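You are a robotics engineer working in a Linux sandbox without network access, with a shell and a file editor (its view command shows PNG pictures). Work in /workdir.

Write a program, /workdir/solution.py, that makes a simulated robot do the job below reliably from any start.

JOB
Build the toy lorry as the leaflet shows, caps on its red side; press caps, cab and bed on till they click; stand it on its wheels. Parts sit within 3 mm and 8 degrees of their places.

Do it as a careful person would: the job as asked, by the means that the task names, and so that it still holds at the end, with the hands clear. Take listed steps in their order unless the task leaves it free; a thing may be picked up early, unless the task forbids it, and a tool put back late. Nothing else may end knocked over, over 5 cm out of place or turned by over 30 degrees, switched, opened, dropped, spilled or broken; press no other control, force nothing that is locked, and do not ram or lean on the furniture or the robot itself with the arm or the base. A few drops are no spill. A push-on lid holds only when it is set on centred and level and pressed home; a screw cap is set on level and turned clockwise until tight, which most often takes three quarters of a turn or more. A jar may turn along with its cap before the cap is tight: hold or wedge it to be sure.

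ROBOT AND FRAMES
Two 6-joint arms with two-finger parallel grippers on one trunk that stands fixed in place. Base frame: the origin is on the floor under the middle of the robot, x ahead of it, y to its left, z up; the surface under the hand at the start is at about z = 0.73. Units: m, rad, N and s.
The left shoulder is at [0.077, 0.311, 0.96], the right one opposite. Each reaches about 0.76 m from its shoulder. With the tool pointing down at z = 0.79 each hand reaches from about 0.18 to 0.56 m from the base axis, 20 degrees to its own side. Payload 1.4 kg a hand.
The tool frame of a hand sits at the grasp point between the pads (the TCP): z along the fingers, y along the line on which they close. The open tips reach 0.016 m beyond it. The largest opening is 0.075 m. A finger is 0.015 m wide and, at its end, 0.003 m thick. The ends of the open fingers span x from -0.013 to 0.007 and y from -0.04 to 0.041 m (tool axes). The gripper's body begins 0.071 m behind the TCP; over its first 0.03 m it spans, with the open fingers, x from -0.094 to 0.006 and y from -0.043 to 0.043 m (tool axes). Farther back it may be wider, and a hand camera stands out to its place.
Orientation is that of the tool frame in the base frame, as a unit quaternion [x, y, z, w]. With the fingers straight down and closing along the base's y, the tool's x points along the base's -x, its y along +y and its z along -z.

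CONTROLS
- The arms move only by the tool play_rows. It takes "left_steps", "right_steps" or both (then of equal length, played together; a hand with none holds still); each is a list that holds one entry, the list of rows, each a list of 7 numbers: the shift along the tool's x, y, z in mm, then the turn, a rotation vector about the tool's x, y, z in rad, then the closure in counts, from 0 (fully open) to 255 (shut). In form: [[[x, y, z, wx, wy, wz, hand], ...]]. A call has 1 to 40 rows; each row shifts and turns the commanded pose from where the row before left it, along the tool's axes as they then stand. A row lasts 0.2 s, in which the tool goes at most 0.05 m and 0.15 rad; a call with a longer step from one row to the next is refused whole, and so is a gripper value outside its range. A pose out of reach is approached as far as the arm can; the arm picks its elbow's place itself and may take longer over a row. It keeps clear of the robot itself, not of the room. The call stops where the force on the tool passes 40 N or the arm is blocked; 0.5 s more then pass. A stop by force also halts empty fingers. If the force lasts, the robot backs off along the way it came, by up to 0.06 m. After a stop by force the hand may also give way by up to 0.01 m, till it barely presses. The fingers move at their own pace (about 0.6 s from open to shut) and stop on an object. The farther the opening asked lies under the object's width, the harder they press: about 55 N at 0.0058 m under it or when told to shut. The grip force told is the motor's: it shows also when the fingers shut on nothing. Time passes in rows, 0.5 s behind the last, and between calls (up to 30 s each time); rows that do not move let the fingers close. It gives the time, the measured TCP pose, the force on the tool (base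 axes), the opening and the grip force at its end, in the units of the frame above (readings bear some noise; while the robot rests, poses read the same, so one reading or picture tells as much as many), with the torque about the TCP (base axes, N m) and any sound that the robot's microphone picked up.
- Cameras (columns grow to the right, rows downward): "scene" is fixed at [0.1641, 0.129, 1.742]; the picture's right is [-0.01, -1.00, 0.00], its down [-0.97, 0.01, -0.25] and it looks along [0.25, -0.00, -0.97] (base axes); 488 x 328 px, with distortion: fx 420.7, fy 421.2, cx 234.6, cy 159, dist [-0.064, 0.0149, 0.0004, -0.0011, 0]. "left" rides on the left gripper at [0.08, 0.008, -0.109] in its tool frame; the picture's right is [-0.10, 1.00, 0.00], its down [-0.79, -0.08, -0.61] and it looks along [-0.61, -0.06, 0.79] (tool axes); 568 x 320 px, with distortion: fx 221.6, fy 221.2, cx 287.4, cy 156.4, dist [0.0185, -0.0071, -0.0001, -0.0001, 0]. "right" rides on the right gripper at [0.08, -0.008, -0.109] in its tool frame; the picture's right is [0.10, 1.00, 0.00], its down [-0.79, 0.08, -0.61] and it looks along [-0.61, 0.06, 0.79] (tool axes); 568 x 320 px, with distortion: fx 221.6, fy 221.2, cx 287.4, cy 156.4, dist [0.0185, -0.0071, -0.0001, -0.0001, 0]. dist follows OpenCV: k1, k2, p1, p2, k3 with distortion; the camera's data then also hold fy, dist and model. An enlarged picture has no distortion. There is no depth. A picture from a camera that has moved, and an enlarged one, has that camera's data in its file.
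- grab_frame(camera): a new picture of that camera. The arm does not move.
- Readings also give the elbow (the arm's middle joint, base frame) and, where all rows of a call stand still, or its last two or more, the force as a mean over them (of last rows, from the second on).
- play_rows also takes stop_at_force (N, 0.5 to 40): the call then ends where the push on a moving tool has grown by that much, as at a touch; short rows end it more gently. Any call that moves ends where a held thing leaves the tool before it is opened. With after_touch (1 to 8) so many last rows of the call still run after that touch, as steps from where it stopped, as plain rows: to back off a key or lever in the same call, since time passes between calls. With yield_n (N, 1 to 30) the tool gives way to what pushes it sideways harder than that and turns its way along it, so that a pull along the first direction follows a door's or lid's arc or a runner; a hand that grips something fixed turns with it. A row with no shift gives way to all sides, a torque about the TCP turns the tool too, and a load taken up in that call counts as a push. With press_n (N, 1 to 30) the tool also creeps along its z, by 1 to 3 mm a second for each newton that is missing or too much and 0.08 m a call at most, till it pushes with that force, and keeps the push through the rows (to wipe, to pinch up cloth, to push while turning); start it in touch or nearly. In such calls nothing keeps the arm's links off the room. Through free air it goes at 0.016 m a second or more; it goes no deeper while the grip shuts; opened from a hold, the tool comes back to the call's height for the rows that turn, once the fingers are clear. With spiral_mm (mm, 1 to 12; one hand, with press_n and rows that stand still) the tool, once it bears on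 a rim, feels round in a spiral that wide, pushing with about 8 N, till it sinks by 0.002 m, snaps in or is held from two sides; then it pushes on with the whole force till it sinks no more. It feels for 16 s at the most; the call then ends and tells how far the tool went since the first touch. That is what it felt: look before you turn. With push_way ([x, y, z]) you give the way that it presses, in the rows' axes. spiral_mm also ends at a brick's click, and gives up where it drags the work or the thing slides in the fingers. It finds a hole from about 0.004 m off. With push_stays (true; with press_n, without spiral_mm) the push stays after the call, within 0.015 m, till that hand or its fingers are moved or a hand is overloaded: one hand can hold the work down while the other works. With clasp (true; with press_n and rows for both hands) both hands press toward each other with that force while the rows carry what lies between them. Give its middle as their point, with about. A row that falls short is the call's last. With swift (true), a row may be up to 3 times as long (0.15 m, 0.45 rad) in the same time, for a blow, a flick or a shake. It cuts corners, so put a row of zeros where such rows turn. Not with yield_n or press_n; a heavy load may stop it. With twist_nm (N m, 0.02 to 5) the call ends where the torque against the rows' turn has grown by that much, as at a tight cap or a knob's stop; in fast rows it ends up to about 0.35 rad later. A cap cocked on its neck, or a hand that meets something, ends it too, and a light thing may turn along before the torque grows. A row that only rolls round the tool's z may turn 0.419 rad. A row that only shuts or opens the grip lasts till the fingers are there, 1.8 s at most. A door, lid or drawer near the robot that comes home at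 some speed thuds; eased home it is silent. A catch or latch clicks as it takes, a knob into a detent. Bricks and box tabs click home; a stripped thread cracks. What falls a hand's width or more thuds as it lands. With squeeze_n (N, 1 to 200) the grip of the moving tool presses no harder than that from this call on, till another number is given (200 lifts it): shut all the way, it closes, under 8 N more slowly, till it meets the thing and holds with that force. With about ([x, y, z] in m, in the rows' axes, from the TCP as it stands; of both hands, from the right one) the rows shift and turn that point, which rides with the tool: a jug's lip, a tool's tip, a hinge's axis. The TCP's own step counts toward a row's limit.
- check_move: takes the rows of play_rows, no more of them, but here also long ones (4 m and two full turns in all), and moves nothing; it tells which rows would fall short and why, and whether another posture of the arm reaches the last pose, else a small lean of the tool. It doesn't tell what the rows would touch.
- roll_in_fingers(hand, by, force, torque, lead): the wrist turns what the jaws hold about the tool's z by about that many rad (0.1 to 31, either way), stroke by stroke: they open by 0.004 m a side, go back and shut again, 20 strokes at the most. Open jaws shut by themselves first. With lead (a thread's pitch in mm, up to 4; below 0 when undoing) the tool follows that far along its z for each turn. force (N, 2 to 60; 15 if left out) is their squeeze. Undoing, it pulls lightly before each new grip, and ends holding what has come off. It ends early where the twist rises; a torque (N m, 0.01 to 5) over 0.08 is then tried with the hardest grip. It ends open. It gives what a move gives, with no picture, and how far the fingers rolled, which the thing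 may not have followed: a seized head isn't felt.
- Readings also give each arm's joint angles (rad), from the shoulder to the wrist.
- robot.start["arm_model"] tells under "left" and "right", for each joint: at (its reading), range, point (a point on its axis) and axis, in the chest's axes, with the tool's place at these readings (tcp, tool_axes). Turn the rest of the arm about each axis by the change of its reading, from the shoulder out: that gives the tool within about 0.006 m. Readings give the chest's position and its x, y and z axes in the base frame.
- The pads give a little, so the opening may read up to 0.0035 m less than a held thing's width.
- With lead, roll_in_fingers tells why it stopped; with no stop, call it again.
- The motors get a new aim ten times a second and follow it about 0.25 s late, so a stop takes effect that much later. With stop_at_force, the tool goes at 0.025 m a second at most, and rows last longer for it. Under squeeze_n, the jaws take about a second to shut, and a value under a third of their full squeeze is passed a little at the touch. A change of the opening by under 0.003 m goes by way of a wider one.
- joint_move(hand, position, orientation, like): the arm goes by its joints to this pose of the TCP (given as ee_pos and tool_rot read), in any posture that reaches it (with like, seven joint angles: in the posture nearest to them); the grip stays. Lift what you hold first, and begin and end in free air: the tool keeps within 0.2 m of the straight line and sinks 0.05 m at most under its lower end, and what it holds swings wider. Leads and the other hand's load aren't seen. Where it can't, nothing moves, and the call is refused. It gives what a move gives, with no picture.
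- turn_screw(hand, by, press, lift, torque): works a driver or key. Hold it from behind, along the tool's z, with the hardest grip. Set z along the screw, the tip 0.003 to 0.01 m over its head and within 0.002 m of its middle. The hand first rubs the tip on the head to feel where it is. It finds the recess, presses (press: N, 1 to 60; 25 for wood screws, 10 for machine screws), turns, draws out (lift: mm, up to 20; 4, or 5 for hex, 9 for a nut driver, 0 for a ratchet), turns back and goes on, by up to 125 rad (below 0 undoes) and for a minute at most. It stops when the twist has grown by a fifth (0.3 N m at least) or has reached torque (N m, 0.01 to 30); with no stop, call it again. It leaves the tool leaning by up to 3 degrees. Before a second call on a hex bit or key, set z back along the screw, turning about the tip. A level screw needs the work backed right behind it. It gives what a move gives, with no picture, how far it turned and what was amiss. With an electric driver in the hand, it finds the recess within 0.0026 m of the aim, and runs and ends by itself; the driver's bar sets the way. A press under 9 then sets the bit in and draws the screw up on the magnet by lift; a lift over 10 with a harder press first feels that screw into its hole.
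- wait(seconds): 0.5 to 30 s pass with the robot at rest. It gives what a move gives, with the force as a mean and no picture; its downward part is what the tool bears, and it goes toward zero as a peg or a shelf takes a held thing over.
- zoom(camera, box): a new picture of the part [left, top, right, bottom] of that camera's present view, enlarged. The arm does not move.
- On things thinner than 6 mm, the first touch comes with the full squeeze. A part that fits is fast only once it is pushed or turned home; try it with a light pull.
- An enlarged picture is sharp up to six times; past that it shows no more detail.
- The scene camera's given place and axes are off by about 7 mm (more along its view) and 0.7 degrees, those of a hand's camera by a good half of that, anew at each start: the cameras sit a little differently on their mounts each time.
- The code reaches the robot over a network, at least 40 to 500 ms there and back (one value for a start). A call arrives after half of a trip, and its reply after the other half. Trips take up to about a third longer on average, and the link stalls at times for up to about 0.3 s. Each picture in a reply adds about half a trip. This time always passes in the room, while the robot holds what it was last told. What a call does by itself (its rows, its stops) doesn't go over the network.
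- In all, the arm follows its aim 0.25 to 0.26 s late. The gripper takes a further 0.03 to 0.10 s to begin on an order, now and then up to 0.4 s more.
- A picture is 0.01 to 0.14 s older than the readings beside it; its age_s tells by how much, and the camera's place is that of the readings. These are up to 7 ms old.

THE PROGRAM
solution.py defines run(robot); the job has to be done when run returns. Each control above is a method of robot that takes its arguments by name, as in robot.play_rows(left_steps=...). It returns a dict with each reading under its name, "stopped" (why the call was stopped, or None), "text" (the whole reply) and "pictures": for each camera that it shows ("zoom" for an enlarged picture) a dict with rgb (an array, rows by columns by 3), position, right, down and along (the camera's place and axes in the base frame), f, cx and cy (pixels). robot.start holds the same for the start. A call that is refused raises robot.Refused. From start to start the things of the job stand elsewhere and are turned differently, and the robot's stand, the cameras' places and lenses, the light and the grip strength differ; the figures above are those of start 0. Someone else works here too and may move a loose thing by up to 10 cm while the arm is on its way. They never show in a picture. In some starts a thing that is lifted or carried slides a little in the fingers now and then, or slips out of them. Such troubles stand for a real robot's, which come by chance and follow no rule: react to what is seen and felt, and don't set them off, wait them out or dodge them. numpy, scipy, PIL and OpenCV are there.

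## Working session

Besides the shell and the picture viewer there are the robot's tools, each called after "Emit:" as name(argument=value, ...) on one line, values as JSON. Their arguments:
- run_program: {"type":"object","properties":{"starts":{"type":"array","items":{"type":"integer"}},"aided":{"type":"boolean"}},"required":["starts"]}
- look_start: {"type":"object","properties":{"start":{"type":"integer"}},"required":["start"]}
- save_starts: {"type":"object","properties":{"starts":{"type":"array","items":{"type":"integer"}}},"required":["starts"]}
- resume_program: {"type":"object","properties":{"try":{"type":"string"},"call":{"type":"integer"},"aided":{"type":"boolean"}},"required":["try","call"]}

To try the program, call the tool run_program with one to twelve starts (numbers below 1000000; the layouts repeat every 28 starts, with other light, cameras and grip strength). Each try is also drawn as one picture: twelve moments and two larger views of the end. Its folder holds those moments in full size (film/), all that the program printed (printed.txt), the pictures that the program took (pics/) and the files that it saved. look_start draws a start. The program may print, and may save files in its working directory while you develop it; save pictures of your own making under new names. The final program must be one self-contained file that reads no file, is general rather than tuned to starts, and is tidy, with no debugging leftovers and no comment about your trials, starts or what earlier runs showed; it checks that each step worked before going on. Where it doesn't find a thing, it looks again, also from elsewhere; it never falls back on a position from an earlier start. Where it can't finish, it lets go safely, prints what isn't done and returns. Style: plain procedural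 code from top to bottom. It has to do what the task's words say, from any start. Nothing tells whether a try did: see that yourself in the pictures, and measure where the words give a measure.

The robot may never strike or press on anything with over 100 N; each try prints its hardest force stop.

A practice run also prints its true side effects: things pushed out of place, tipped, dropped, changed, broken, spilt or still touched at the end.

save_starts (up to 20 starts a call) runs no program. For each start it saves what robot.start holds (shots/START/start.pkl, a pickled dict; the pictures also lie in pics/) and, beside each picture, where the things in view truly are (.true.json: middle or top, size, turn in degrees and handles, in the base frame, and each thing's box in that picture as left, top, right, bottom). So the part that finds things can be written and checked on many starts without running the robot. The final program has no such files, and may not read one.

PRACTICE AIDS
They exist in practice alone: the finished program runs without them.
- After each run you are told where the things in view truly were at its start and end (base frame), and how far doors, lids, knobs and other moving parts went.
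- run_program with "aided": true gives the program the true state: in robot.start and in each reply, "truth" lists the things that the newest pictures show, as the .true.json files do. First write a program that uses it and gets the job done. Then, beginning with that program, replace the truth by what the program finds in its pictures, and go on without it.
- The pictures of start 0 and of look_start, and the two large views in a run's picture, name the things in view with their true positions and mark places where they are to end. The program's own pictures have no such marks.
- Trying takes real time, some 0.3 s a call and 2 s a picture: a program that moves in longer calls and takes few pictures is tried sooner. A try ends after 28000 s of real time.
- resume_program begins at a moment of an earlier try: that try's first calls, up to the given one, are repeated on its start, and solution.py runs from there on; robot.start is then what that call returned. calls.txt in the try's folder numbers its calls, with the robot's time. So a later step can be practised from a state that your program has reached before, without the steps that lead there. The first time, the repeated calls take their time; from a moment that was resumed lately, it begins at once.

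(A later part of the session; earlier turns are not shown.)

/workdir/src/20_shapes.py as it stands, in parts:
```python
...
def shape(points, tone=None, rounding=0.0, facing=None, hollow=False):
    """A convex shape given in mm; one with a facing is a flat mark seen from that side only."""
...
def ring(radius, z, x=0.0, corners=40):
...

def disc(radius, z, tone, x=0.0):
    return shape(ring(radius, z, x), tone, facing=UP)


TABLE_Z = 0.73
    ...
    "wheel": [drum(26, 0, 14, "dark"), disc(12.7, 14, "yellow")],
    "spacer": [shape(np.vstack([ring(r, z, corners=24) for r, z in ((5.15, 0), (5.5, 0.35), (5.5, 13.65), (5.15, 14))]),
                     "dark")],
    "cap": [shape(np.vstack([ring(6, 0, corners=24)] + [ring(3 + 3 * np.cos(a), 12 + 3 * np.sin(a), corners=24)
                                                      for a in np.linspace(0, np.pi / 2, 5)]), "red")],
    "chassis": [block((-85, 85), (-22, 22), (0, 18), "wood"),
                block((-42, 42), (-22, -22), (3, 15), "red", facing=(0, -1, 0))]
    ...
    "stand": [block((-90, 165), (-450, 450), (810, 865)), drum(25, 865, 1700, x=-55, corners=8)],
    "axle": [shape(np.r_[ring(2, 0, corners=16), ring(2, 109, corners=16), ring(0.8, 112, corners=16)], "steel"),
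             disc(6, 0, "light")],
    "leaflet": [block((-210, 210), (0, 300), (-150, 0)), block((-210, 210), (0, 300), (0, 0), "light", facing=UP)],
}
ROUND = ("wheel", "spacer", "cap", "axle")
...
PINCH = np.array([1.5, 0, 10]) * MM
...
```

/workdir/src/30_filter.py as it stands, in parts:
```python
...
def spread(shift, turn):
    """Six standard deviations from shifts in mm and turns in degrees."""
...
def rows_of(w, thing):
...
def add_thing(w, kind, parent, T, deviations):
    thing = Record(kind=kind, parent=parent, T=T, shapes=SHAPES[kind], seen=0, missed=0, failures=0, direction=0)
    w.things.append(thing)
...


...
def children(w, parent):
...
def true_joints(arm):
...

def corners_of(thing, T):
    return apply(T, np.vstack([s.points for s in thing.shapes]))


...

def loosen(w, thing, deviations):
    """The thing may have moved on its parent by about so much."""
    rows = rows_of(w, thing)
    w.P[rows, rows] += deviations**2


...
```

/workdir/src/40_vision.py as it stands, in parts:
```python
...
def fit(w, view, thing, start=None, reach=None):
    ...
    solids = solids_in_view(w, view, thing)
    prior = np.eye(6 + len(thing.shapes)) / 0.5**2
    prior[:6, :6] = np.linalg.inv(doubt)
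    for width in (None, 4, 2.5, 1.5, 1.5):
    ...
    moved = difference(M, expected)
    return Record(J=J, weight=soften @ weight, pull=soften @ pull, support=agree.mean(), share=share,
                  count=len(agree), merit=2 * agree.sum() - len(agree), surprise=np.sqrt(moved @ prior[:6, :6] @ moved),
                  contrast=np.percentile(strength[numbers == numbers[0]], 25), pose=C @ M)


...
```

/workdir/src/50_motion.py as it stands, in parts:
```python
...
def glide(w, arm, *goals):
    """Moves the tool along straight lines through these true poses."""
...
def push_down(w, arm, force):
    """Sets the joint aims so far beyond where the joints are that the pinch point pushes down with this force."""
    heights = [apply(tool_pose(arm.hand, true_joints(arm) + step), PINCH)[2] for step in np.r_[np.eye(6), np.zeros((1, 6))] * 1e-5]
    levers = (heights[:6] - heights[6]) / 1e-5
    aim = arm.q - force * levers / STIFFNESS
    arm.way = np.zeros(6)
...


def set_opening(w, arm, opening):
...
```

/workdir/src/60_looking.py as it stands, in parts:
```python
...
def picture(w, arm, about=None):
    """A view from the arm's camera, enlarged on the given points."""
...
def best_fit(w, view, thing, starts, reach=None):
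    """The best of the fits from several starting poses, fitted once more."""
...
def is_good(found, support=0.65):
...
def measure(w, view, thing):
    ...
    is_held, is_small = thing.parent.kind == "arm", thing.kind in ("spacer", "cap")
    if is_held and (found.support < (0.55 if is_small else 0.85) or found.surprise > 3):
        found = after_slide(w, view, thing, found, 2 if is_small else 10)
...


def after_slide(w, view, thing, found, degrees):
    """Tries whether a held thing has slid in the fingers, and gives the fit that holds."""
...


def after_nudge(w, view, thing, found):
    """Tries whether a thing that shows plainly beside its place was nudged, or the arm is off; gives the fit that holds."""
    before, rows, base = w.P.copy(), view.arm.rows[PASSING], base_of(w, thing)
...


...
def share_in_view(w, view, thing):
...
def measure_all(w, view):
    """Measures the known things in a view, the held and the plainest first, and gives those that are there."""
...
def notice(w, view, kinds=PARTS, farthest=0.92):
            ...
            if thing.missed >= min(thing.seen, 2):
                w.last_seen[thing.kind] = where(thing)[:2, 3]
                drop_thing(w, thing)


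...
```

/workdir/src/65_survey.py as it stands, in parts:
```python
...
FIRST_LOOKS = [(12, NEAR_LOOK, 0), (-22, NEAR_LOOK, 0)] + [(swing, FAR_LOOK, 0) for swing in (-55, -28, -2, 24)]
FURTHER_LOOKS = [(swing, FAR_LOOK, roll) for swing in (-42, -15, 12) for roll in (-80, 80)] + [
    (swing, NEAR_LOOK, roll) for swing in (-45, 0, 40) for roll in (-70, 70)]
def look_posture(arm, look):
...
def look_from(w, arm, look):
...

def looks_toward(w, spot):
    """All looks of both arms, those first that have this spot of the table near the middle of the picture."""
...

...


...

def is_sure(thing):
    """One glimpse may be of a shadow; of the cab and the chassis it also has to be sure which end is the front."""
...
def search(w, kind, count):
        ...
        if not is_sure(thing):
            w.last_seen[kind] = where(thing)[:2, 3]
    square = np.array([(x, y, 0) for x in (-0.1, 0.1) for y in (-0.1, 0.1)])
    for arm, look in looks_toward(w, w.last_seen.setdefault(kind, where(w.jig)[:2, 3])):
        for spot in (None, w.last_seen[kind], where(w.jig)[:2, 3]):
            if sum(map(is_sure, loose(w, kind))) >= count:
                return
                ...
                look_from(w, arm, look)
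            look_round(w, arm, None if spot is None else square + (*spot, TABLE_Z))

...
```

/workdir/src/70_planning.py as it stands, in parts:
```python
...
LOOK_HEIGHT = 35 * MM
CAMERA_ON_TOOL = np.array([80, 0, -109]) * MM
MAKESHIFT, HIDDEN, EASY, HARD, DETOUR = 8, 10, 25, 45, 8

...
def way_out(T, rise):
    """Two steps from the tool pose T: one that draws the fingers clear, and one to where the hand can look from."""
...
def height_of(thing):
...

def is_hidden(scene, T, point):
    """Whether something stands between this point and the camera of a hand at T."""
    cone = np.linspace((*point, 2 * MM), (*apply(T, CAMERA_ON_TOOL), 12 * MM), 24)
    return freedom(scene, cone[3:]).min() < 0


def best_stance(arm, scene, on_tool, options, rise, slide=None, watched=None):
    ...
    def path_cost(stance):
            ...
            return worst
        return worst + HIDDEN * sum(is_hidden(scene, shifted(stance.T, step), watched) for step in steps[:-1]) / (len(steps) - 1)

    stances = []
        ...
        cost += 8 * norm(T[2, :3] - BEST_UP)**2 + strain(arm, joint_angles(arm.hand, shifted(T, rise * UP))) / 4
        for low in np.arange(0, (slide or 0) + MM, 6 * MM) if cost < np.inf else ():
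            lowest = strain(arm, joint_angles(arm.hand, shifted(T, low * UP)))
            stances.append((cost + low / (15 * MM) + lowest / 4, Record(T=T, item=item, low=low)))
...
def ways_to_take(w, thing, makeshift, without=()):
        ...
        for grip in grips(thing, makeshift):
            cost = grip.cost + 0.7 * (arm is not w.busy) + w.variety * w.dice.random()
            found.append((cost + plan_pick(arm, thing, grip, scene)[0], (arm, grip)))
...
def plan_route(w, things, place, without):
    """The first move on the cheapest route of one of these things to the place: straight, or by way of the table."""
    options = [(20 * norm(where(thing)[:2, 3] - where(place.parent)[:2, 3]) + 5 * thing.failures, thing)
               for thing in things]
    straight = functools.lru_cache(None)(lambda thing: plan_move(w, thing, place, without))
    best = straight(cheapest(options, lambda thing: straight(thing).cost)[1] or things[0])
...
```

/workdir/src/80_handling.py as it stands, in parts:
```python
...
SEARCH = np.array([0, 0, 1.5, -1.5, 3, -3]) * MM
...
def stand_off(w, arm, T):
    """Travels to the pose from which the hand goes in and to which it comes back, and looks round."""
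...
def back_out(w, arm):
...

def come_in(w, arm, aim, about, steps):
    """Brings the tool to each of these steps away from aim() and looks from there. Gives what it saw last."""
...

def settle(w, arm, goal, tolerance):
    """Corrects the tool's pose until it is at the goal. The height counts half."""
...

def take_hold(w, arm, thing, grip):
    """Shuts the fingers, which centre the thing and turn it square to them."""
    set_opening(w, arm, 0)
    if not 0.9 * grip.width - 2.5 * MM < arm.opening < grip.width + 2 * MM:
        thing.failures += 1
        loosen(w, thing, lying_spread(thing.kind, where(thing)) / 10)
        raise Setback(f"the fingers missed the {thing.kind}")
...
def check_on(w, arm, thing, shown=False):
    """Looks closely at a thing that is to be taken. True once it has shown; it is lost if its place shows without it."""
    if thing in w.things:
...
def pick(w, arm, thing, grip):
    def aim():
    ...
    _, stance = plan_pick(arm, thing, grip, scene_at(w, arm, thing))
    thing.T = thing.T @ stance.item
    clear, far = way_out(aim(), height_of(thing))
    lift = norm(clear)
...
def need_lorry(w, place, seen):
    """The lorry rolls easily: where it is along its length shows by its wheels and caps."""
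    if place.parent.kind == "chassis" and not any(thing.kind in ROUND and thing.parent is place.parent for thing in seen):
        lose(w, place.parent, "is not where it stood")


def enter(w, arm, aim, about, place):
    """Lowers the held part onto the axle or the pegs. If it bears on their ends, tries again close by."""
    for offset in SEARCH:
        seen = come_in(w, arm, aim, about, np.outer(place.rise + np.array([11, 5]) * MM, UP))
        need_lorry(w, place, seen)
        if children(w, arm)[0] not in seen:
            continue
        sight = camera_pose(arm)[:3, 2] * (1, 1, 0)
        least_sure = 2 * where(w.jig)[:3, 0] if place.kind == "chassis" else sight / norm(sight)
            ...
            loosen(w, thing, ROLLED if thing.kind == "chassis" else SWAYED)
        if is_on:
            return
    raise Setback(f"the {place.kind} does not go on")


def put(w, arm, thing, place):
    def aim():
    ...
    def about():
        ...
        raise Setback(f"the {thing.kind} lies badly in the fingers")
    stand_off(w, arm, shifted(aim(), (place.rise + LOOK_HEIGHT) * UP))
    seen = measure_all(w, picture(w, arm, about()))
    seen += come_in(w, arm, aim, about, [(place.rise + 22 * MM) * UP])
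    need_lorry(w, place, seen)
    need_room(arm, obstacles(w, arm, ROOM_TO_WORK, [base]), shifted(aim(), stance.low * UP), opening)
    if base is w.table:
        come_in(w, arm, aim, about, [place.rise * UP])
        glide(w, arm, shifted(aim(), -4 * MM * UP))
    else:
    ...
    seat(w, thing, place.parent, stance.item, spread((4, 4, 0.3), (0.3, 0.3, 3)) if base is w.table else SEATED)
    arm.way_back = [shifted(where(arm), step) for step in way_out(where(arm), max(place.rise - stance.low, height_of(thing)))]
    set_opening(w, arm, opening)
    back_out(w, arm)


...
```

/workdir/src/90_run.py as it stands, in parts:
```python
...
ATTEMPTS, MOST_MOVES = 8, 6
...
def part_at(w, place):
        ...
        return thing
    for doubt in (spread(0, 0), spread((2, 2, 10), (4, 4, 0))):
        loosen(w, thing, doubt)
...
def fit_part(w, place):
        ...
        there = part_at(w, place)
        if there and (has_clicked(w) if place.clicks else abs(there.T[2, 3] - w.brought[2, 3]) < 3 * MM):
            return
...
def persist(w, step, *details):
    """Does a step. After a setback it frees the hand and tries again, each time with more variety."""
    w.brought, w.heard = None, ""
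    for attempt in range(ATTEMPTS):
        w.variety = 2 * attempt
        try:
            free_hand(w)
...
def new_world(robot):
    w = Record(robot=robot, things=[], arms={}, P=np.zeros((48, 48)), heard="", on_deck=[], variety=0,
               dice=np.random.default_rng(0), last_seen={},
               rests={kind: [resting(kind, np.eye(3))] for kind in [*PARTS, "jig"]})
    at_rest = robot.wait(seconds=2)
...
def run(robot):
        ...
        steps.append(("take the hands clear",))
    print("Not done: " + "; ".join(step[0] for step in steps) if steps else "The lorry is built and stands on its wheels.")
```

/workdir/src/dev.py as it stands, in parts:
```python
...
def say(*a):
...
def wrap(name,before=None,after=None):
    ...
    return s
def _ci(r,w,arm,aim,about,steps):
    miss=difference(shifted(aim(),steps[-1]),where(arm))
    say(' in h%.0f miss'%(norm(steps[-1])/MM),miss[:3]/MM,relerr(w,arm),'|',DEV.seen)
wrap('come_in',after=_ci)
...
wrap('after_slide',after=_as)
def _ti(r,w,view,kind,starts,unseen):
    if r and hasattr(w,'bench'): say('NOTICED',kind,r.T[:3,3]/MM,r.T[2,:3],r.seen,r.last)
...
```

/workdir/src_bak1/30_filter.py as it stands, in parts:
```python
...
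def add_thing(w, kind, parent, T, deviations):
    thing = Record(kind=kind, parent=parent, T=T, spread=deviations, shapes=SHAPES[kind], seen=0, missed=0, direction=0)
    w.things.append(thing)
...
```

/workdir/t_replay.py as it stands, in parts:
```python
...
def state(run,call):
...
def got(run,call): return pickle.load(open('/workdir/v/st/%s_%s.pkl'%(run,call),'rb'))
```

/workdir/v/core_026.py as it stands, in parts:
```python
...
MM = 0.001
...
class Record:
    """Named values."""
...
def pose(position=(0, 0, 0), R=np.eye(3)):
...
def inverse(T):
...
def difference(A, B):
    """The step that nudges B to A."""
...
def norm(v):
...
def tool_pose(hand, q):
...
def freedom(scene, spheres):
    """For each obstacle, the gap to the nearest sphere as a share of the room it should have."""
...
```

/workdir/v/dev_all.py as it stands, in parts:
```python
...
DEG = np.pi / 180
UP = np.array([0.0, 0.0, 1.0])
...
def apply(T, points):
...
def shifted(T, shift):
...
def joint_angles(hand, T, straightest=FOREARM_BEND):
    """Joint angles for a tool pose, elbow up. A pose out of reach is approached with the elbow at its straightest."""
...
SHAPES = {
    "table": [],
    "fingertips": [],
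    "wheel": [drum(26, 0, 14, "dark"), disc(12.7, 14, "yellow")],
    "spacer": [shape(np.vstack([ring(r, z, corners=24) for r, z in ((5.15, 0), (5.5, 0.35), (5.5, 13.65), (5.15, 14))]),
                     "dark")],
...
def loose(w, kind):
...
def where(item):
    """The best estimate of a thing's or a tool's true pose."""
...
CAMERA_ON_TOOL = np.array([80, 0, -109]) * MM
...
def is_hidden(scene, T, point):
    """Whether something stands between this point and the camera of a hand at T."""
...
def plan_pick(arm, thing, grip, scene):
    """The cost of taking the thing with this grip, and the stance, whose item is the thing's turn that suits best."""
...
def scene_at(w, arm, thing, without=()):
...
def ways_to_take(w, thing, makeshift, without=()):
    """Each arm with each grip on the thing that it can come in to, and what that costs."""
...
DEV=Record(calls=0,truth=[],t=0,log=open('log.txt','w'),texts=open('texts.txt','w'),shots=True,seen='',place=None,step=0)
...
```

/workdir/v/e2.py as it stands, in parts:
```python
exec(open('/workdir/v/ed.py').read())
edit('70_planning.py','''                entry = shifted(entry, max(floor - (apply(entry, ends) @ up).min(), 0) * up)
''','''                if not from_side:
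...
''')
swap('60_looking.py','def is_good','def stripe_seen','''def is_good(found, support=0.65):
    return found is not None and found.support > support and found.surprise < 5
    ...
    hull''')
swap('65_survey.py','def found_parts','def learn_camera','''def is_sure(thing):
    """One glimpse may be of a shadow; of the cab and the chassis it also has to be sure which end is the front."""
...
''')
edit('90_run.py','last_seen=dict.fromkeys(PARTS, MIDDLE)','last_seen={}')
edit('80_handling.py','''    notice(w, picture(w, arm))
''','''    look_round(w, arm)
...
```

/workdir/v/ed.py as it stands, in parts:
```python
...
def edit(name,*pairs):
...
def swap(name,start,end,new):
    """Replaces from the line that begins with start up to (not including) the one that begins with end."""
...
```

View /workdir/v/m.png

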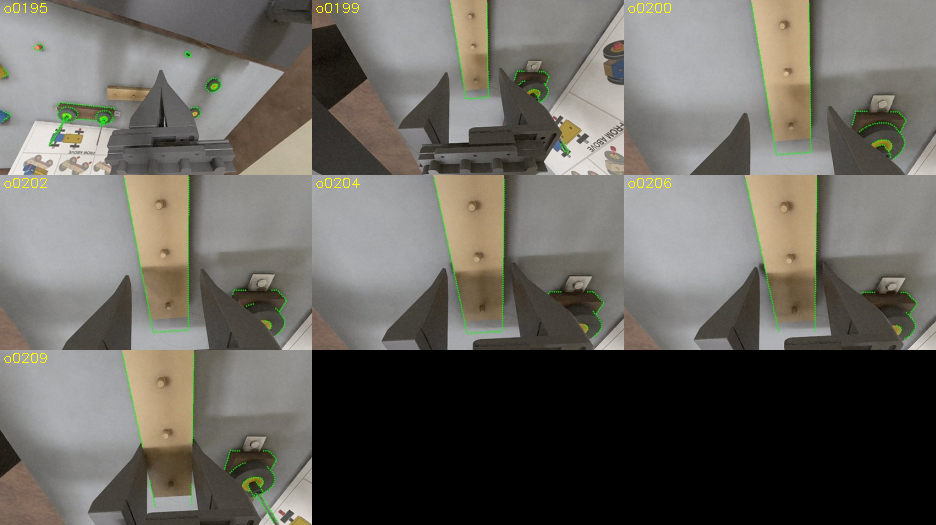

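```bash
cd /workdir && for f in runs/0*/log.txt; do if grep -q "left the tool" $f; then echo == $f; grep -B2 -A1 "left the tool" $f | cut -c1-170; fi; done; grep -h "^heard" runs/02*/texts.txt | sort | uniq -c; for f in runs/02[0-6]*/log.txt; do echo -n "$f:"; grep -c SLID $f; done | tr '\n' ' '
```

```text
== runs/020_start9/log.txt
 748   926  held 33.8 [-1.3  0.  -1.1] [ 0.  -0.1  0. ] (0.22, 3.1, 0.83)
 748   926 PUT cab on chassis
 749   927 STOPPED stopped in row 1 (right hand): the held thing left the tool; the commanded pose is now the measured one
 749   927 SETBACK the cab has slipped out of the fingers
== runs/021_start10/log.txt
 206   240  held 43.3 [ 2.7  0.  -0.6] [ 0.   0.3 -0. ] (0.99, 1.26, 0.59)
 206   240 PUT chassis on jig
 207   242 STOPPED stopped in row 6 (left hand): the held thing left the tool; the commanded pose is now the measured one
 207   242 SETBACK the chassis has slipped out of the fingers
== runs/021_start2/log.txt
 193   257  held 43.6 [-0.3  0.  -0.6] [ 0.  -0.2 -0.1] (0.98, 0.9, 0.59)
 193   257 PUT chassis on jig
 194   260 STOPPED stopped in row 7 (left hand): the held thing left the tool; the commanded pose is now the measured one
 194   260 SETBACK the chassis has slipped out of the fingers
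== runs/026_start12/log.txt
 283   320  check True tool z 21 | whe+1.00/1.8 cha+0.94/0.9
 283   320  settled 0 [0.6 0.  0.1]
 285   324 STOPPED stopped in row 5 (left hand): the held thing left the tool; the commanded pose is now the measured one
 285   324 SETBACK the chassis has slipped out of the fingers
     68 heard: snap
      1 heard: thud
runs/020_start0/log.txt:3 runs/020_start4/log.txt:2 runs/020_start9/log.txt:3 runs/021_start1/log.txt:2 runs/021_start10/log.txt:6 runs/021_start2/log.txt:3 runs/021_start5/log.txt:0 runs/021_start6/log.txt:0 runs/021_start7/log.txt:3 runs/022_start1/log.txt:0 runs/022_start11/log.txt:1 runs/022_start12/log.txt:0 runs/022_start13/log.txt:4 runs/022_start2/log.txt:1 runs/022_start3/log.txt:2 runs/022_start5/log.txt:3 runs/022_start6/log.txt:3 runs/022_start7/log.txt:1 runs/022_start8/log.txt:0 runs/023_start1/log.txt:0 runs/023_start11/log.txt:0 runs/023_start12/log.txt:0 runs/023_start13/log.txt:0 runs/023_start37/log.txt:0 runs/023_start5/log.txt:0 runs/023_start6/log.txt:0 runs/023_start8/log.txt:0 runs/024_start8/log.txt:0 runs/025_start8/log.txt:3 runs/026_start1/log.txt:2 runs/026_start11/log.txt:4 runs/026_start12/log.txt:0 runs/026_start13/log.txt:5 runs/026_start37/log.txt:1 runs/026_start5/log.txt:2 runs/026_start6/log.txt:1 
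```

```bash
cd /workdir && grep -v "^ *[0-9]* *[0-9]*  \(settled\|push\|check\)" runs/026_start1/log.txt | grep -n "SETBACK\|MOVE\|PICK\|lean" | awk '/spacer/ || /SETBACK/' | cut -c1-160 | head -50
```

```text
32: 195   263 MOVE cost 2.1 ('spacer', 'axle') cpu 3
33: 195   263 PICK spacer left [591.4 199.4 730. ] up [-0. -0.  1.] dir 0 gripcost 0.0 w11
44: 224   296 MOVE cost 1.9 ('spacer', 'axle') cpu 2
45: 224   296 PICK spacer left [423.5 287.4 730. ] up [ 0. -0.  1.] dir 0 gripcost 0.0 w11
68: 290   375 MOVE cost 2.0 ('spacer', 'axle') cpu 1
69: 290   375 PICK spacer left [343.3 281.  730. ] up [-0. -0.  1.] dir 0 gripcost 0.0 w11
80: 321   412 MOVE cost 17.8 ('spacer', 'axle') cpu 0
81: 321   412 PICK spacer left [178.6 348.9 730. ] up [0. 0. 1.] dir 0 gripcost 0.0 w11
83: 327   420 SETBACK the spacer does not show under the fingers
86: 334   428 MOVE cost 17.8 ('spacer', 'axle') cpu 0
87: 334   428 PICK spacer left [178.5 348.7 730. ] up [0. 0. 1.] dir 0 gripcost 0.0 w11
89: 340   434 SETBACK the spacer does not show under the fingers
92: 347   442 MOVE cost 21.0 ('spacer', 'axle') cpu 0
93: 347   442 PICK spacer left [178.5 348.7 730. ] up [0. 0. 1.] dir 0 gripcost 0.0 w11
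95: 353   448 SETBACK the spacer does not show under the fingers
98: 360   456 MOVE cost 19.5 ('spacer', 'axle') cpu 0
99: 360   456 PICK spacer left [178.7 348.6 730. ] up [0. 0. 1.] dir 0 gripcost 0.0 w11
101: 366   462 SETBACK the spacer does not show under the fingers
104: 373   470 MOVE cost 19.6 ('spacer', 'axle') cpu 0
105: 373   470 PICK spacer left [178.6 348.7 730. ] up [0. 0. 1.] dir 0 gripcost 0.0 w11
107: 379   476 SETBACK the spacer does not show under the fingers
110: 386   484 MOVE cost 21.5 ('spacer', 'axle') cpu 0
111: 386   484 PICK spacer left [179.  348.4 730. ] up [0. 0. 1.] dir 0 gripcost 0.0 w11
113: 392   490 SETBACK the spacer does not show under the fingers
116: 529   668 MOVE cost 17.0 ('spacer', 'axle') cpu 0
117: 529   668 PICK spacer left [182.8 339.8 730. ] up [ 0. -0.  1.] dir 0 gripcost 0.0 w11
```

```bash
cd /workdir && awk '($1>=321 && $1<=334) || ($1>=392 && $1<=545)' runs/026_start1/log.txt | cut -c1-200; python3 mont.py v/m.png 3 0.55 $(ls runs/026_start1/o032[4-7].jpg runs/026_start1/o053[0-9].jpg)
```

```text
 321   412  look_for spacer True [ 0.2  0.1 72. ] cha+1.00/1.1 axl+0.83/0.2 spa+1.00/1.2
 321   412 STEP 8 fit_on_axle spacer 1 0.07200000000000001 cpu 81
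 321   412 MOVE cost 17.8 ('spacer', 'axle') cpu 0
 321   412 PICK spacer left [178.6 348.9 730. ] up [0. 0. 1.] dir 0 gripcost 0.0 w11
 324   417  at lean 20 q [ 18.  19. 138.  45.  -2.   5.] | jig+1.00/0.2 cap+1.00/0.3
 325   417  check False tool z 69 | 
 327   420  check False tool z 34 | 
 327   420 SETBACK the spacer does not show under the fingers
 328   421  push 0 F [-0.8  0.7 -0.5] at 
 333   428 NOTICED spacer [178.7 349.1  -0. ] [ 0. -0.  1.] 1 (1.0, 0.02, 1.0)
 334   428 SEARCHED spacer 1 calls 4 cab57(479,-183) bed20(242,-319) whe31(489,472) whe29(327,344) jig85(459,115) lea0(634,149 up[0. 1. 0.]) cap15(376,-297) cap33(287,165) spa3(179,349)
 334   428 MOVE cost 17.8 ('spacer', 'axle') cpu 0
 334   428 PICK spacer left [178.5 348.7 730. ] up [0. 0. 1.] dir 0 gripcost 0.0 w11
 392   490  check False tool z 37 | 
 392   490 SETBACK the spacer does not show under the fingers
 393   492  push 0 F [-1.1 -0.2 -0.5] at 
 528   668 NOTICED spacer [182.5 338.7  -0. ] [ 0. -0.  1.] 1 (1.0, 0.04, 1.0)
 529   668 SEARCHED spacer 1 calls 134 cab87(479,-182) bed41(243,-317) whe56(489,473) whe60(327,345) jig130(459,116) lea0(634,149 up[0. 1. 0.]) cap33(376,-296) cap76(287,165) spa3(183,340)
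 529   668 MOVE cost 17.0 ('spacer', 'axle') cpu 0
 529   668 PICK spacer left [182.8 339.8 730. ] up [ 0. -0.  1.] dir 0 gripcost 0.0 w11
 533   677  at lean 30 q [ -6.  24. 135.  48. -13.  24.] | spa+0.75/1.6
 534   677  check False tool z 71 | spa-0.19/1.6
 536   680  check True tool z 36 | spa+0.67/4.0
 538   681  check True tool z 24 | spa+0.68/0.8
 542   685  settled 4 [-5.2 -1.  -0.8]
 543   685  check True tool z 19 | spa-0.50/0.5
 545   687  settled 2 [-0.1 -1.5 -1.3]
```

View /workdir/v/m.png

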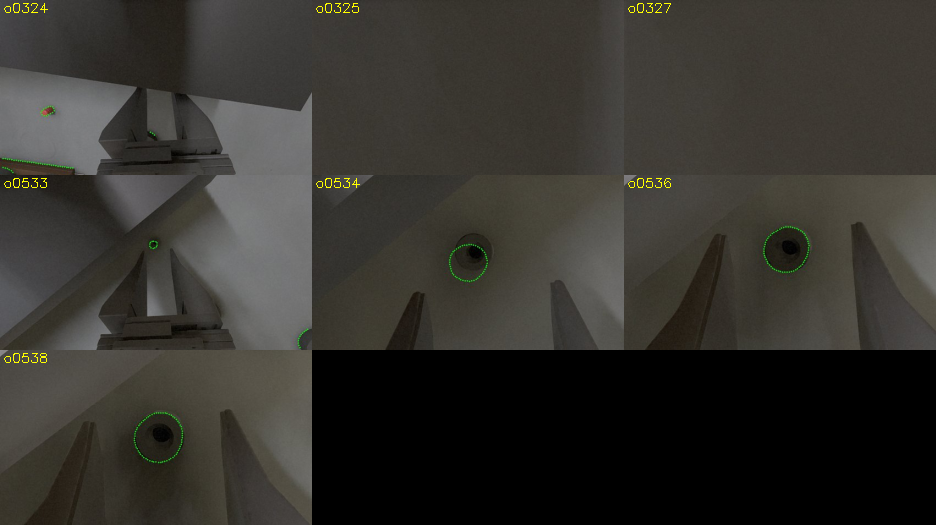

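```bash
cd /workdir && cat > v/t1.py <<'EOF'
exec(open('/workdir/t_replay.py').read())
w=state('026_start1',321)
th=loose(w,'spacer')[0]
for H in (10,20,30,50):
    HIDDEN=H
    ways=sorted(ways_to_take(w,th,False),key=lambda x:x[0])
    print('H',H)
    for c,(arm,g) in ways[:4]:
        sc=scene_at(w,arm,th); cc,st=plan_pick(arm,th,g,sc)
        top=(*where(th)[:2,3],where(th)[2,3]+0.014)
        print('  %.1f'%c,arm.hand,'lean %.0f'%(np.arccos(-st.T[2,2])/DEG),(joint_angles(arm.hand,st.T)/DEG).round(),[is_hidden(sc,shifted(st.T,h*UP),top) for h in (0,.014,.049)],'cam',(apply(st.T,CAMERA_ON_TOOL)*1000).round())
EOF
OMP_NUM_THREADS=1 python3 v/t1.py
```

```text
H 10
  14.1 left lean 20 [ 19.  30. 139.  31.  -1.   4.] [np.True_, np.True_, np.True_] cam [147. 340. 879.]
  14.1 left lean 20 [ 19.  30. 139.  31.  -1.   4.] [np.True_, np.True_, np.True_] cam [147. 340. 879.]
  16.9 left lean 30 [ 26.  39. 130.  41.   2.  -3.] [np.True_, np.True_, np.False_] cam [171. 345. 883.]
  16.9 left lean 30 [ 26.  39. 130.  41.   2.  -3.] [np.True_, np.True_, np.False_] cam [171. 345. 883.]
H 20
  24.1 left lean 20 [ 19.  30. 139.  31.  -1.   4.] [np.True_, np.True_, np.True_] cam [147. 340. 879.]
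  24.1 left lean 20 [ 19.  30. 139.  31.  -1.   4.] [np.True_, np.True_, np.True_] cam [147. 340. 879.]
  26.9 left lean 30 [ 26.  39. 130.  41.   2.  -3.] [np.True_, np.True_, np.False_] cam [171. 345. 883.]
  26.9 left lean 30 [ 26.  39. 130.  41.   2.  -3.] [np.True_, np.True_, np.False_] cam [171. 345. 883.]
H 30
  34.1 left lean 20 [ 19.  30. 139.  31.  -1.   4.] [np.True_, np.True_, np.True_] cam [147. 340. 879.]
  34.1 left lean 20 [ 19.  30. 139.  31.  -1.   4.] [np.True_, np.True_, np.True_] cam [147. 340. 879.]
  36.9 left lean 30 [ 26.  39. 130.  41.   2.  -3.] [np.True_, np.True_, np.False_] cam [171. 345. 883.]
  36.9 left lean 30 [ 26.  39. 130.  41.   2.  -3.] [np.True_, np.True_, np.False_] cam [171. 345. 883.]
H 50
  54.1 left lean 20 [ 19.  30. 139.  31.  -1.   4.] [np.True_, np.True_, np.True_] cam [147. 340. 879.]
  54.1 left lean 20 [ 19.  30. 139.  31.  -1.   4.] [np.True_, np.True_, np.True_] cam [147. 340. 879.]
  56.9 left lean 30 [ 26.  39. 130.  41.   2.  -3.] [np.True_, np.True_, np.False_] cam [171. 345. 883.]
  56.9 left lean 30 [ 26.  39. 130.  41.   2.  -3.] [np.True_, np.True_, np.False_] cam [171. 345. 883.]
```

```bash
cd /workdir && cat > v/e1.py <<'EOF'
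exec(open('/workdir/v/ed.py').read())
edit('20_shapes.py',
'''    "spacer": [shape(np.vstack([ring(r, z, corners=24) for r, z in ((5.15, 0), (5.5, 0.35), (5.5, 13.65), (5.15, 14))]),
                     "dark")],
    "cap": [shape(np.vstack([ring(6, 0, corners=24)] + [ring(3 + 3 * np.cos(a), 12 + 3 * np.sin(a), corners=24)
                                                      for a in np.linspace(0, np.pi / 2, 5)]), "red")],
''','''    "spacer": [turned([(5.15, 0.08), (5.5, 0.43), (5.5, 13.57), (5.15, 13.92)], "dark", 0.2)],
    "cap": [turned([(6, 0), (6, 12), (5.77, 13.15), (5.12, 14.12), (4.15, 14.77), (3, 15)], "red", 0.11)],
''',
'''def disc(radius''','''def turned(profile, tone, rounding=0.0):
    """A shape as from a lathe, given by pairs of radius and height."""
    return shape(np.vstack([ring(radius, z, corners=24) for radius, z in profile]), tone, rounding)


def disc(radius''',
'''    "axle": [shape(np.r_[ring(2, 0, corners=16), ring(2, 109, corners=16), ring(0.8, 112, corners=16)], "steel"),
             disc(6, 0, "light")],
''','''    "axle": [turned([(2, 0), (2, 109), (0.8, 112)], "steel"), disc(6, 0, "light")],
''')
edit('30_filter.py',
'''seen=0, missed=0, failures=0, direction=0)''','''seen=0, missed=0, direction=0)''',
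'''def loosen(w, thing, deviations):
    """The thing may have moved on its parent by about so much."""
    rows = rows_of(w, thing)
    w.P[rows, rows] += deviations**2
''','''def loosen(w, thing, deviations, axes=np.eye(3)):
    """The thing may have moved on its parent by about so much, along the parent's axes or the given ones."""
    rows, steps = rows_of(w, thing), np.kron(np.eye(2), axes) * deviations
    w.P[np.ix_(rows, rows)] += steps @ steps.T


def play_of(w, thing):
    """How far the thing may be from its estimated place on its parent."""
    return 4 * np.sqrt(np.diag(w.P)[rows_of(w, thing)[:3]].max())
''')
edit('40_vision.py',
'''    prior = np.eye(6 + len(thing.shapes)) / 0.5**2
''','''    prior = np.eye(6 + len(thing.shapes)) / (0.5**2 + (0.1 * MM * view.f / norm(M[:3, 3]))**2)
''',
'''    return Record(J=J, weight=soften @ weight, pull=soften @ pull, support=agree.mean(), share=share,
                  count=len(agree), merit=2 * agree.sum() - len(agree), surprise=np.sqrt(moved @ prior[:6, :6] @ moved),
                  contrast=np.percentile(strength[numbers == numbers[0]], 25), pose=C @ M)
''','''    return Record(J=J, weight=soften @ weight, pull=soften @ pull, pose=C @ M, share=share, count=len(agree),
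                  agreeing=agree.sum(), support=agree.mean(), merit=2 * agree.sum() - len(agree),
                  surprise=np.sqrt(moved @ prior[:6, :6] @ moved),
                  contrast=np.percentile(strength[numbers == numbers[0]], 25))
''')
edit('60_looking.py',
'''    if is_held and (found.support < (0.55''','''    if thing.kind == "chassis" and thing.parent.kind != "jig" and 0.5 < found.support < 0.93:
        found = after_shove(w, view, thing, found)
    if is_held and (found.support < (0.55''',
'''def after_slide(''','''def after_shove(w, view, thing, found):
    """Tries whether a long thing is farther off along its length than a fit reaches, and gives the fit that holds."""
    before = w.P.copy()
    loosen(w, thing, spread((25, 0, 0), 0), thing.T[:3, :3])
    shoved = best_fit(w, view, thing, [found.pose @ pose((x * MM, 0, 0)) for x in range(-42, 43, 7)], 10)
    if is_good(shoved, max(found.support + 0.05, 0.8)) and shoved.agreeing > found.agreeing + 5:
        return shoved
    w.P = before
    return found


def after_slide(''',
'''    """Tries whether a thing that shows plainly beside its place was nudged, or the arm is off; gives the fit that holds."""''',
'''    """Tries whether a thing that shows beside its place was nudged, or the arm is off; gives the fit that holds."""''',
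'''                w.last_seen[thing.kind] = where(thing)[:2, 3]
''','''                w.last_seen[thing.kind] = spot_under(thing)
''')
edit('30_filter.py','''def corners_of(''','''def spot_under(thing):
    return np.r_[where(thing)[:2, 3], TABLE_Z]


def corners_of(''')
edit('50_motion.py','''where(thing)[:2, 3]
    if thing in w.things:''','''spot_under(thing)
    if thing in w.things:''',
'''    heights = [apply(tool_pose(arm.hand, true_joints(arm) + step), PINCH)[2] for step in np.r_[np.eye(6), np.zeros((1, 6))] * 1e-5]
    levers = (heights[:6] - heights[6]) / 1e-5
''','''    heights = [apply(tool_pose(arm.hand, true_joints(arm) + step), PINCH)[2] for step in np.eye(6) * 1e-5]
    levers = (heights - apply(where(arm), PINCH)[2]) / 1e-5
''')
swap('65_survey.py','def looks_toward','def is_sure','''def looks_toward(w, point):
    """All looks of both arms, those first that have this point well in view above the fingers."""
    def off_middle(option):
        arm, look = option
        seen = apply(inverse(tool_pose(arm.hand, look_posture(arm, look)) @ arm.mount), point)
        return norm(seen[:2] + (0, 0.35 * seen[2])) + 0.3 * abs(seen[2] - 0.25) + 0.05 * (arm is not w.busy)

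    return sorted(itertools.product(w.arms.values(), FIRST_LOOKS + FURTHER_LOOKS), key=off_middle)


def surroundings(points, margin):
    return np.vstack([points + step for step in np.r_[np.eye(3), -np.eye(3)] * margin])


def look_for(w, thing):
    """Whether the thing shows plainly where it should be, seen from where the hand is or else from elsewhere."""
    for option in [None] + looks_toward(w, where(thing)[:3, 3])[:4]:
        if option:
            look_from(w, *option)
        view = picture(w, w.busy, surroundings(corners_of(thing, where(thing)), play_of(w, thing)))
        if (thing.kind == "chassis" or share_in_view(w, view, thing) > 0.55) and thing in measure_all(w, view):
            return True
    return False


''')
edit('65_survey.py',
'''            w.last_seen[kind] = where(thing)[:2, 3]
    square = np.array([(x, y, 0) for x in (-0.1, 0.1) for y in (-0.1, 0.1)])
    for arm, look in looks_toward(w, w.last_seen.setdefault(kind, where(w.jig)[:2, 3])):
        for spot in (None, w.last_seen[kind], where(w.jig)[:2, 3]):
''','''            w.last_seen[kind] = spot_under(thing)
    square = np.array([(x, y, 0) for x in (-0.1, 0.1) for y in (-0.1, 0.1)])
    for arm, look in looks_toward(w, w.last_seen.setdefault(kind, spot_under(w.jig))):
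        for spot in (None, w.last_seen[kind], spot_under(w.jig)):
''','square + (*spot, TABLE_Z))','square + spot)')
edit('70_planning.py',
'MAKESHIFT, HIDDEN, EASY, HARD, DETOUR = 8, 10, 25, 45, 8','MAKESHIFT, FAILED, HIDDEN, DETOUR, EASY, HARD = 8, 6, 25, 8, 25, 45',
'''def is_hidden(scene, T, point):
    """Whether something stands between this point and the camera of a hand at T."""
    cone = np.linspace((*point, 2 * MM), (*apply(T, CAMERA_ON_TOOL), 12 * MM), 24)
    return freedom(scene, cone[3:]).min() < 0
''','''def hiding(scene, T, point):
    """A cost that grows as things come between this point and the camera of a hand at T."""
    cone = np.linspace((*point, 2 * MM), (*apply(T, CAMERA_ON_TOOL), 12 * MM), 24)
    return HIDDEN * np.clip(-(freedom(scene, cone[3:]) * scene.rooms).min() / (12 * MM), 0, 1)


def ill_luck(arm, T):
    """A cost for tool poses like those at which an attempt has failed."""
    return FAILED * sum(np.exp(-norm(difference(T, other) / spread(30, 15))**2) for other in arm.failed)
''',
'''        return worst + HIDDEN * sum(is_hidden(scene, shifted(stance.T, step), watched) for step in steps[:-1]) / (len(steps) - 1)
''','''        return worst + np.mean([hiding(scene, shifted(stance.T, step), watched) for step in steps[:-1]])
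''',
'''        for low in np.arange(0, (slide or 0) + MM, 6 * MM) if cost < np.inf else ():
''','''        if cost == np.inf:
            continue
        cost += ill_luck(arm, T)
        for low in np.arange(0, (slide or 0) + MM, 6 * MM):
''',
' + w.variety * w.dice.random()','',
'''    options = [(20 * norm(where(thing)[:2, 3] - where(place.parent)[:2, 3]) + 5 * thing.failures, thing)
               for thing in things]
''','''    options = [(20 * norm(spot_under(thing) - spot_under(place.parent)), thing) for thing in things]
''')
swap('80_handling.py','def come_in','def settle','''def come_in(w, arm, aim, about, height):
    """Brings the tool to this height over aim(), looks at about() and gives the things seen."""
    glide(w, arm, shifted(aim(), height * UP))
    return measure_all(w, picture(w, arm, about()))


''')
edit('80_handling.py',
'''        thing.failures += 1
''','',
'''    """Looks closely at a thing that is to be taken. True once it has shown; it is lost if its place shows without it."""''',
'''    """Looks closely at a thing that is to be taken. True once it has shown; it is lost if its place is empty."""''',
'''    thing.T = thing.T @ stance.item
''','''    arm.failed.append(stance.T)
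    thing.T = thing.T @ stance.item
''',
'''    take_hold(w, arm, thing, grip)
''','''    take_hold(w, arm, thing, grip)
    arm.failed.pop()
''',
'''    """The lorry rolls easily: where it is along its length shows by its wheels and caps."""
    if place.parent.kind == "chassis" and not any(thing.kind in ROUND and thing.parent is place.parent for thing in seen):
''','''    """The lorry rolls easily: where it is along its length shows by the parts on its chassis."""
    if place.parent.kind == "chassis" and not any(thing.parent is place.parent for thing in seen):
''',
'''def enter(w, arm, aim, about, place):
    """Lowers the held part onto the axle or the pegs. If it bears on their ends, tries again close by."""
    for offset in SEARCH:
        seen = come_in(w, arm, aim, about, np.outer(place.rise + np.array([11, 5]) * MM, UP))
        need_lorry(w, place, seen)
        if children(w, arm)[0] not in seen:
            continue
''','''def enter(w, arm, aim, about, place, seen):
    """Lowers the held part onto the axle or the pegs. If it bears on their ends, tries again close by."""
    for offset in SEARCH:
        need_lorry(w, place, seen + come_in(w, arm, aim, about, place.rise + 22 * MM))
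        for height in (11 * MM, 5 * MM):
            seen = come_in(w, arm, aim, about, place.rise + height)
        if children(w, arm)[0] not in seen:
            continue
''',
'''        if is_on:
            return
''','''        if is_on:
            return
        seen = come_in(w, arm, aim, about, place.rise + LOOK_HEIGHT) if place.parent.kind == "chassis" else []
''',
'''    stand_off(w, arm, shifted(aim(), (place.rise + LOOK_HEIGHT) * UP))
    seen = measure_all(w, picture(w, arm, about()))
    seen += come_in(w, arm, aim, about, [(place.rise + 22 * MM) * UP])
    need_lorry(w, place, seen)
''','''    arm.failed.append(stance.T)
    stand_off(w, arm, shifted(aim(), (place.rise + LOOK_HEIGHT) * UP))
    seen = measure_all(w, picture(w, arm, about()))
''',
'''        come_in(w, arm, aim, about, [place.rise * UP])
''','''        for height in (22 * MM, 0):
            come_in(w, arm, aim, about, place.rise + height)
''',
'''        enter(w, arm, aim, about, place)
''','''        enter(w, arm, aim, about, place, seen)
''',
'''    arm.way_back = [shifted(where(arm), step) for step in way_out(where(arm), max(place.rise - stance.low, height_of(thing)))]
    set_opening(w, arm, opening)
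    back_out(w, arm)
''','''    rise = max(place.rise - stance.low, height_of(thing))
    arm.way_back = [shifted(where(arm), step) for step in way_out(where(arm), rise)]
    set_opening(w, arm, opening)
    back_out(w, arm)
    arm.failed.pop()
''')
edit('90_run.py',
'spread((2, 2, 10), (4, 4, 0))','spread((7, 7, 10), (4, 4, 0))',
'abs(there.T[2, 3] - w.brought[2, 3]) < 3 * MM','norm(there.T[:3, 3] - w.brought[:3, 3]) < 3.5 * MM',
'''    """Does a step. After a setback it frees the hand and tries again, each time with more variety."""
    w.brought, w.heard = None, ""
    for attempt in range(ATTEMPTS):
        w.variety = 2 * attempt
''','''    """Does a step. After a setback it frees the hand and tries again."""
    w.brought, w.heard = None, ""
    for arm in w.arms.values():
        arm.failed = []
    for _ in range(ATTEMPTS):
''',
'''on_deck=[], variety=0,
               dice=np.random.default_rng(0), last_seen={},
''','''on_deck=[], last_seen={},
''',
'''    print("Not done: " + "; ".join(step[0] for step in steps) if steps else "The lorry is built and stands on its wheels.")
''','''    if steps:
        print("Not done: " + "; ".join(step[0] for step in steps) + ".")
    else:
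        print("The lorry is built and stands on its wheels.")
''')
edit('dev.py','''def _ci(r,w,arm,aim,about,steps):
    miss=difference(shifted(aim(),steps[-1]),where(arm))
    say(' in h%.0f miss'%(norm(steps[-1])/MM),''','''def _ci(r,w,arm,aim,about,height):
    miss=difference(shifted(aim(),height*UP),where(arm))
    say(' in h%.0f miss'%(height/MM),''',
'''def _ti(r,''','''def _ash(r,w,view,thing,found):
    if r is not found: say('SHOVED',thing.kind,(inverse(where(thing))@r.pose)[:3,3]/MM,'%.2f/%.1f -> %.2f/%.1f'%(found.support,found.surprise,r.support,r.surprise))
wrap('after_shove',after=_ash)
def _ti(r,''')
EOF
CORE=/workdir/v/core_026.py DEVF=/workdir/v/dev_026.py OMP_NUM_THREADS=1 python3 v/grab.py 026_start12 196 199 200 202 211 214 && python3 v/e1.py && python3 build.py dev && cat t_err.py && cat t_plan.py
```

```text
Setback: the chassis is not where it was.
Setback: the chassis is not where it was.
Setback: the chassis is not where it was.
Setback: the chassis is not where it was.
Setback: the chassis is not where it was.
Setback: the chassis is not where it was.
import re,glob,sys,numpy as np,collections
from core import *
rows=collections.defaultdict(list)
for f in [f for r in sys.argv[1:] for f in sorted(glob.glob('/workdir/runs/%s_*/log.txt'%r))]:
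    slid='';kind=None;n=0
    for l in open(f).read().splitlines():
        if ' PICK ' in l: slid='';kind,hand=l.split()[3:5];n=0
        if ' SLID ' in l: slid+=l[l.index('['):l.index(']')+1][:16]+l[l.index(']')+1:]
        if ' at lean' in l:
            lean=l.split()[4]; q=np.array(re.search(r'q \[(.*?)\]',l)[1].split(),float)*DEG
            s=(tool_pose(hand,q)[:3,:3]@[-0.55,0,0.84])[:2]; s/=norm(s)
        if ' in h' in l and 'err' in l:
            n+=1
            e=np.array(re.search(r'err\[(.*?)\]',l)[1].split(),float)
            if n==2 and norm(e)<30: rows[kind].append((np.hypot(*e[:2]),f.split('/')[3],l.split()[0],lean,np.round([e[:2]@s,e[1]*s[0]-e[0]*s[1],e[2]],1),slid))
for k,r in rows.items():
    a=np.array([x[4] for x in r if x[0]<7])
    print(k,len(a),'along/across/up mean',a.mean(0).round(2),'sd',a.std(0).round(2))
    for x in sorted(r,key=lambda x:-x[0])[:5]:
        if x[0]>2.2: print('   %.1f'%x[0],*x[1:])
from t_off import *
import time
def truth_world(s):
    w=Record(things=[],arms={},P=np.zeros((48,48)),busy=None,variety=0,dice=np.random.default_rng(0),on_deck=[],last_seen={},rests={k:[resting(k,np.eye(3))] for k in PARTS})
    for k,h in enumerate(HANDS):
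        w.busy=w.arms[h]=Record(kind='arm',hand=h,x=np.zeros(24),rows=np.arange(24)+24*k,q=PARKED*[OUTWARD[h],1,1,1,1,1],opening=0.0)
    start_filter(w); w.table=add_thing(w,'table',None,pose((0,0,.73)),spread(0,0)); add_thing(w,'stand',None,np.eye(4),spread(0,0))
    T=truth(s); ax=[t for t in T if t['name']=='steel axle']; c=np.mean([t['centre'] for t in ax],0)
    w.jig=add_thing(w,'jig',w.table,pose((c[0],c[1],0),turn_z(ax[0]['yaw']*DEG)),spread(0,0))
    w.axles=[add_thing(w,'axle',w.jig,pose((x*AXLE_X,0,JIG_TOP)),spread(0,0)) for x in (-1,1)]
    add_thing(w,'leaflet',w.table,w.jig.T@pose((0,0.15,0),turn_x(LEAFLET_SLOPE)),spread(0,0))
    for t in T:
        k=NAMES.get(t['name'])
        if k and k!='axle': add_thing(w,k,w.table,pose((*t['centre'][:2],0),turn_z(t['yaw']*DEG)),spread(0,0)).__dict__.update(direction=99,seen=9)
    for p in {1:[(0.175,0.348)],5:[(0.533,0.026)],6:[(0.532,0.074)]}.get(s,[]): add_thing(w,'spacer',w.table,pose((*p,0)),spread(0,0)).seen=9
    w.bench=ConvexHull(np.vstack([corners_of(t,where(t)) for t in children(w,w.table) if t.kind!='leaflet'])[:,:2]).equations
    return w
OUT=[]
def fake_carry(w,m):
    c,st=plan_pick(m.arm,m.thing,m.grip,scene_at(w,m.arm,m.thing)); c2,s2=plan_put(m.arm,m.place,m.grip,obstacles(w,m.arm,ROOM_TO_WORK,[base_of(w,m.place.parent)],[m.thing]))
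    OUT.append('%s%s:%s%.0f%s/l%.0f'%(m.thing.kind[:3],'>T(%.2f,%.2f)'%tuple(s2.item[:2,3]) if m.place.parent is w.table else '',m.arm.hand[0].upper(),m.cost,'w' if m.grip.cost>=4 else '',np.arccos(-st.T[2,2])/DEG))
    w.busy=m.arm; seat(w,m.thing,m.place.parent,s2.item,spread(0,0))
    if m.place.parent is not w.table: w.brought=s2.item; w.heard='snap'
core.carry_out=fake_carry; core.look_for=lambda w,t:True; core.search=lambda *a:None; core.measure_all=core.picture=lambda *a:None
if __name__=='__main__':
  for s in [int(a) for a in sys.argv[1:]] or range(14):
    w=truth_world(s); t0=time.time(); OUT.clear()
    for name,step,*d in leaflet_steps()[1:]:
        w.brought,w.heard=None,''
        try: step(w,*d)
        except Setback as e: OUT.append('-' if 'to be seen' in str(e) else 'FAIL(%s)'%e)
    print(s,' '.join(OUT),'%.0fs'%(time.time()-t0),flush=True)
```

```bash
cd /workdir && sed -i 's/opening=0.0)/opening=0.0,failed=[])/' t_plan.py && cat > v/t1.py <<'EOF'
exec(open('/workdir/t_replay.py').read())
DEV.log=sys.stdout; DEV.shots=False
for c in (196,199,200,202,211,214):
    v,w=got('026_start12',c)
    for t in w.things: t.shapes=SHAPES[t.kind]
    measure_all(w,v); print(c,DEV.seen)
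w=state('026_start1',321)
for a in w.arms.values(): a.failed=[]
th=loose(w,'spacer')[0]
for k in range(4):
    c,(arm,g)=min(ways_to_take(w,th,False),key=lambda x:x[0])
    cc,st=plan_pick(arm,th,g,scene_at(w,arm,th))
    print('  %.1f'%c,arm.hand,'lean %.0f'%(np.arccos(-st.T[2,2])/DEG),(joint_angles(arm.hand,st.T)/DEG).round())
    arm.failed.append(st.T)
EOF
OMP_NUM_THREADS=1 python3 v/t1.py; OMP_NUM_THREADS=1 python3 t_plan.py 1 5 8
```

```text
   0     0 SHOVED chassis [22.9  0.2 -0. ] 0.72/0.3 -> 1.00/1.0
196 cha+0.59/1.0
   0     0 SHOVED chassis [22.4 -0.4 -0.2] 0.81/0.5 -> 1.00/1.0
199 whe+0.95/0.7 cha+1.00/1.0
   0     0 SHOVED chassis [22.4  0.  -0.2] 0.82/0.5 -> 0.99/1.0
200 whe+0.94/0.5 spa+1.00/0.1 cha+0.99/1.0
   0     0 SHOVED chassis [23.2  0.7 -0.3] 0.82/0.7 -> 1.00/1.1
202 cha+1.00/1.1
   0     0 SHOVED chassis [22.8 -0.1  0. ] 0.83/0.4 -> 0.89/1.0
211 jig+1.00/1.1 whe+0.92/1.2 whe+0.98/1.2 axl+1.00/0.4 axl+0.95/1.1 spa+0.75/0.1 spa+0.92/0.8 cha+0.89/1.0
214 jig+1.00/1.2 whe+0.98/1.3 whe+0.97/0.9 axl+0.93/0.3 axl+0.94/0.9 spa+0.87/0.4 spa+0.90/0.4 cha+0.87/4.7
  12.6 left lean 30 [ 26.  39. 130.  41.   2.  -3.]
  12.6 left lean 30 [ -4.  36. 137.  34. -13.  23.]
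  18.6 left lean 30 [ 26.  39. 130.  41.   2.  -3.]
  18.6 left lean 30 [ -4.  36. 137.  34. -13.  23.]
1 spa>T(0.38,-0.02):L32w/l25 spa>T(0.32,0.03):L26w/l28 whe:L5/l40 whe:L3/l20 spa:L2/l20 spa:L2/l20 cha:R21/l0 spa:L2/l20 spa:L1/l20 whe:L1/l20 whe:L1/l20 cap:L1/l20 cap:R2/l20 cha>T(0.32,-0.02):R27/l90 cab:R1/l10 bed:R4/l10 53s
5 spa>T(0.32,0.10):R6/l30 spa>T(0.42,-0.05):L26w/l22 whe:L3/l20 whe:L5/l40 spa:L2/l30 spa:R3/l20 cha:L19/l0 spa:L1/l20 spa:R2/l20 whe:L2/l20 whe:L4/l30 cap:R3/l30 cap:R1/l20 cha>T(0.42,0.15):L24/l90 cab:R2/l20 bed:R4/l40 41s
8 whe>T(0.42,0.00):L44w/l53 whe:L5/l45 whe:R6/l45 spa:L6/l45 spa:R7/l45 cha:R18/l20 spa:L6/l45 spa:L9/l54 whe:L6/l45 whe:L11/l50 cap:L6/l45 cap:R6/l45 cha>T(0.47,0.00):R21/l90 cab:R1/l20 bed:R2/l20 30s
```

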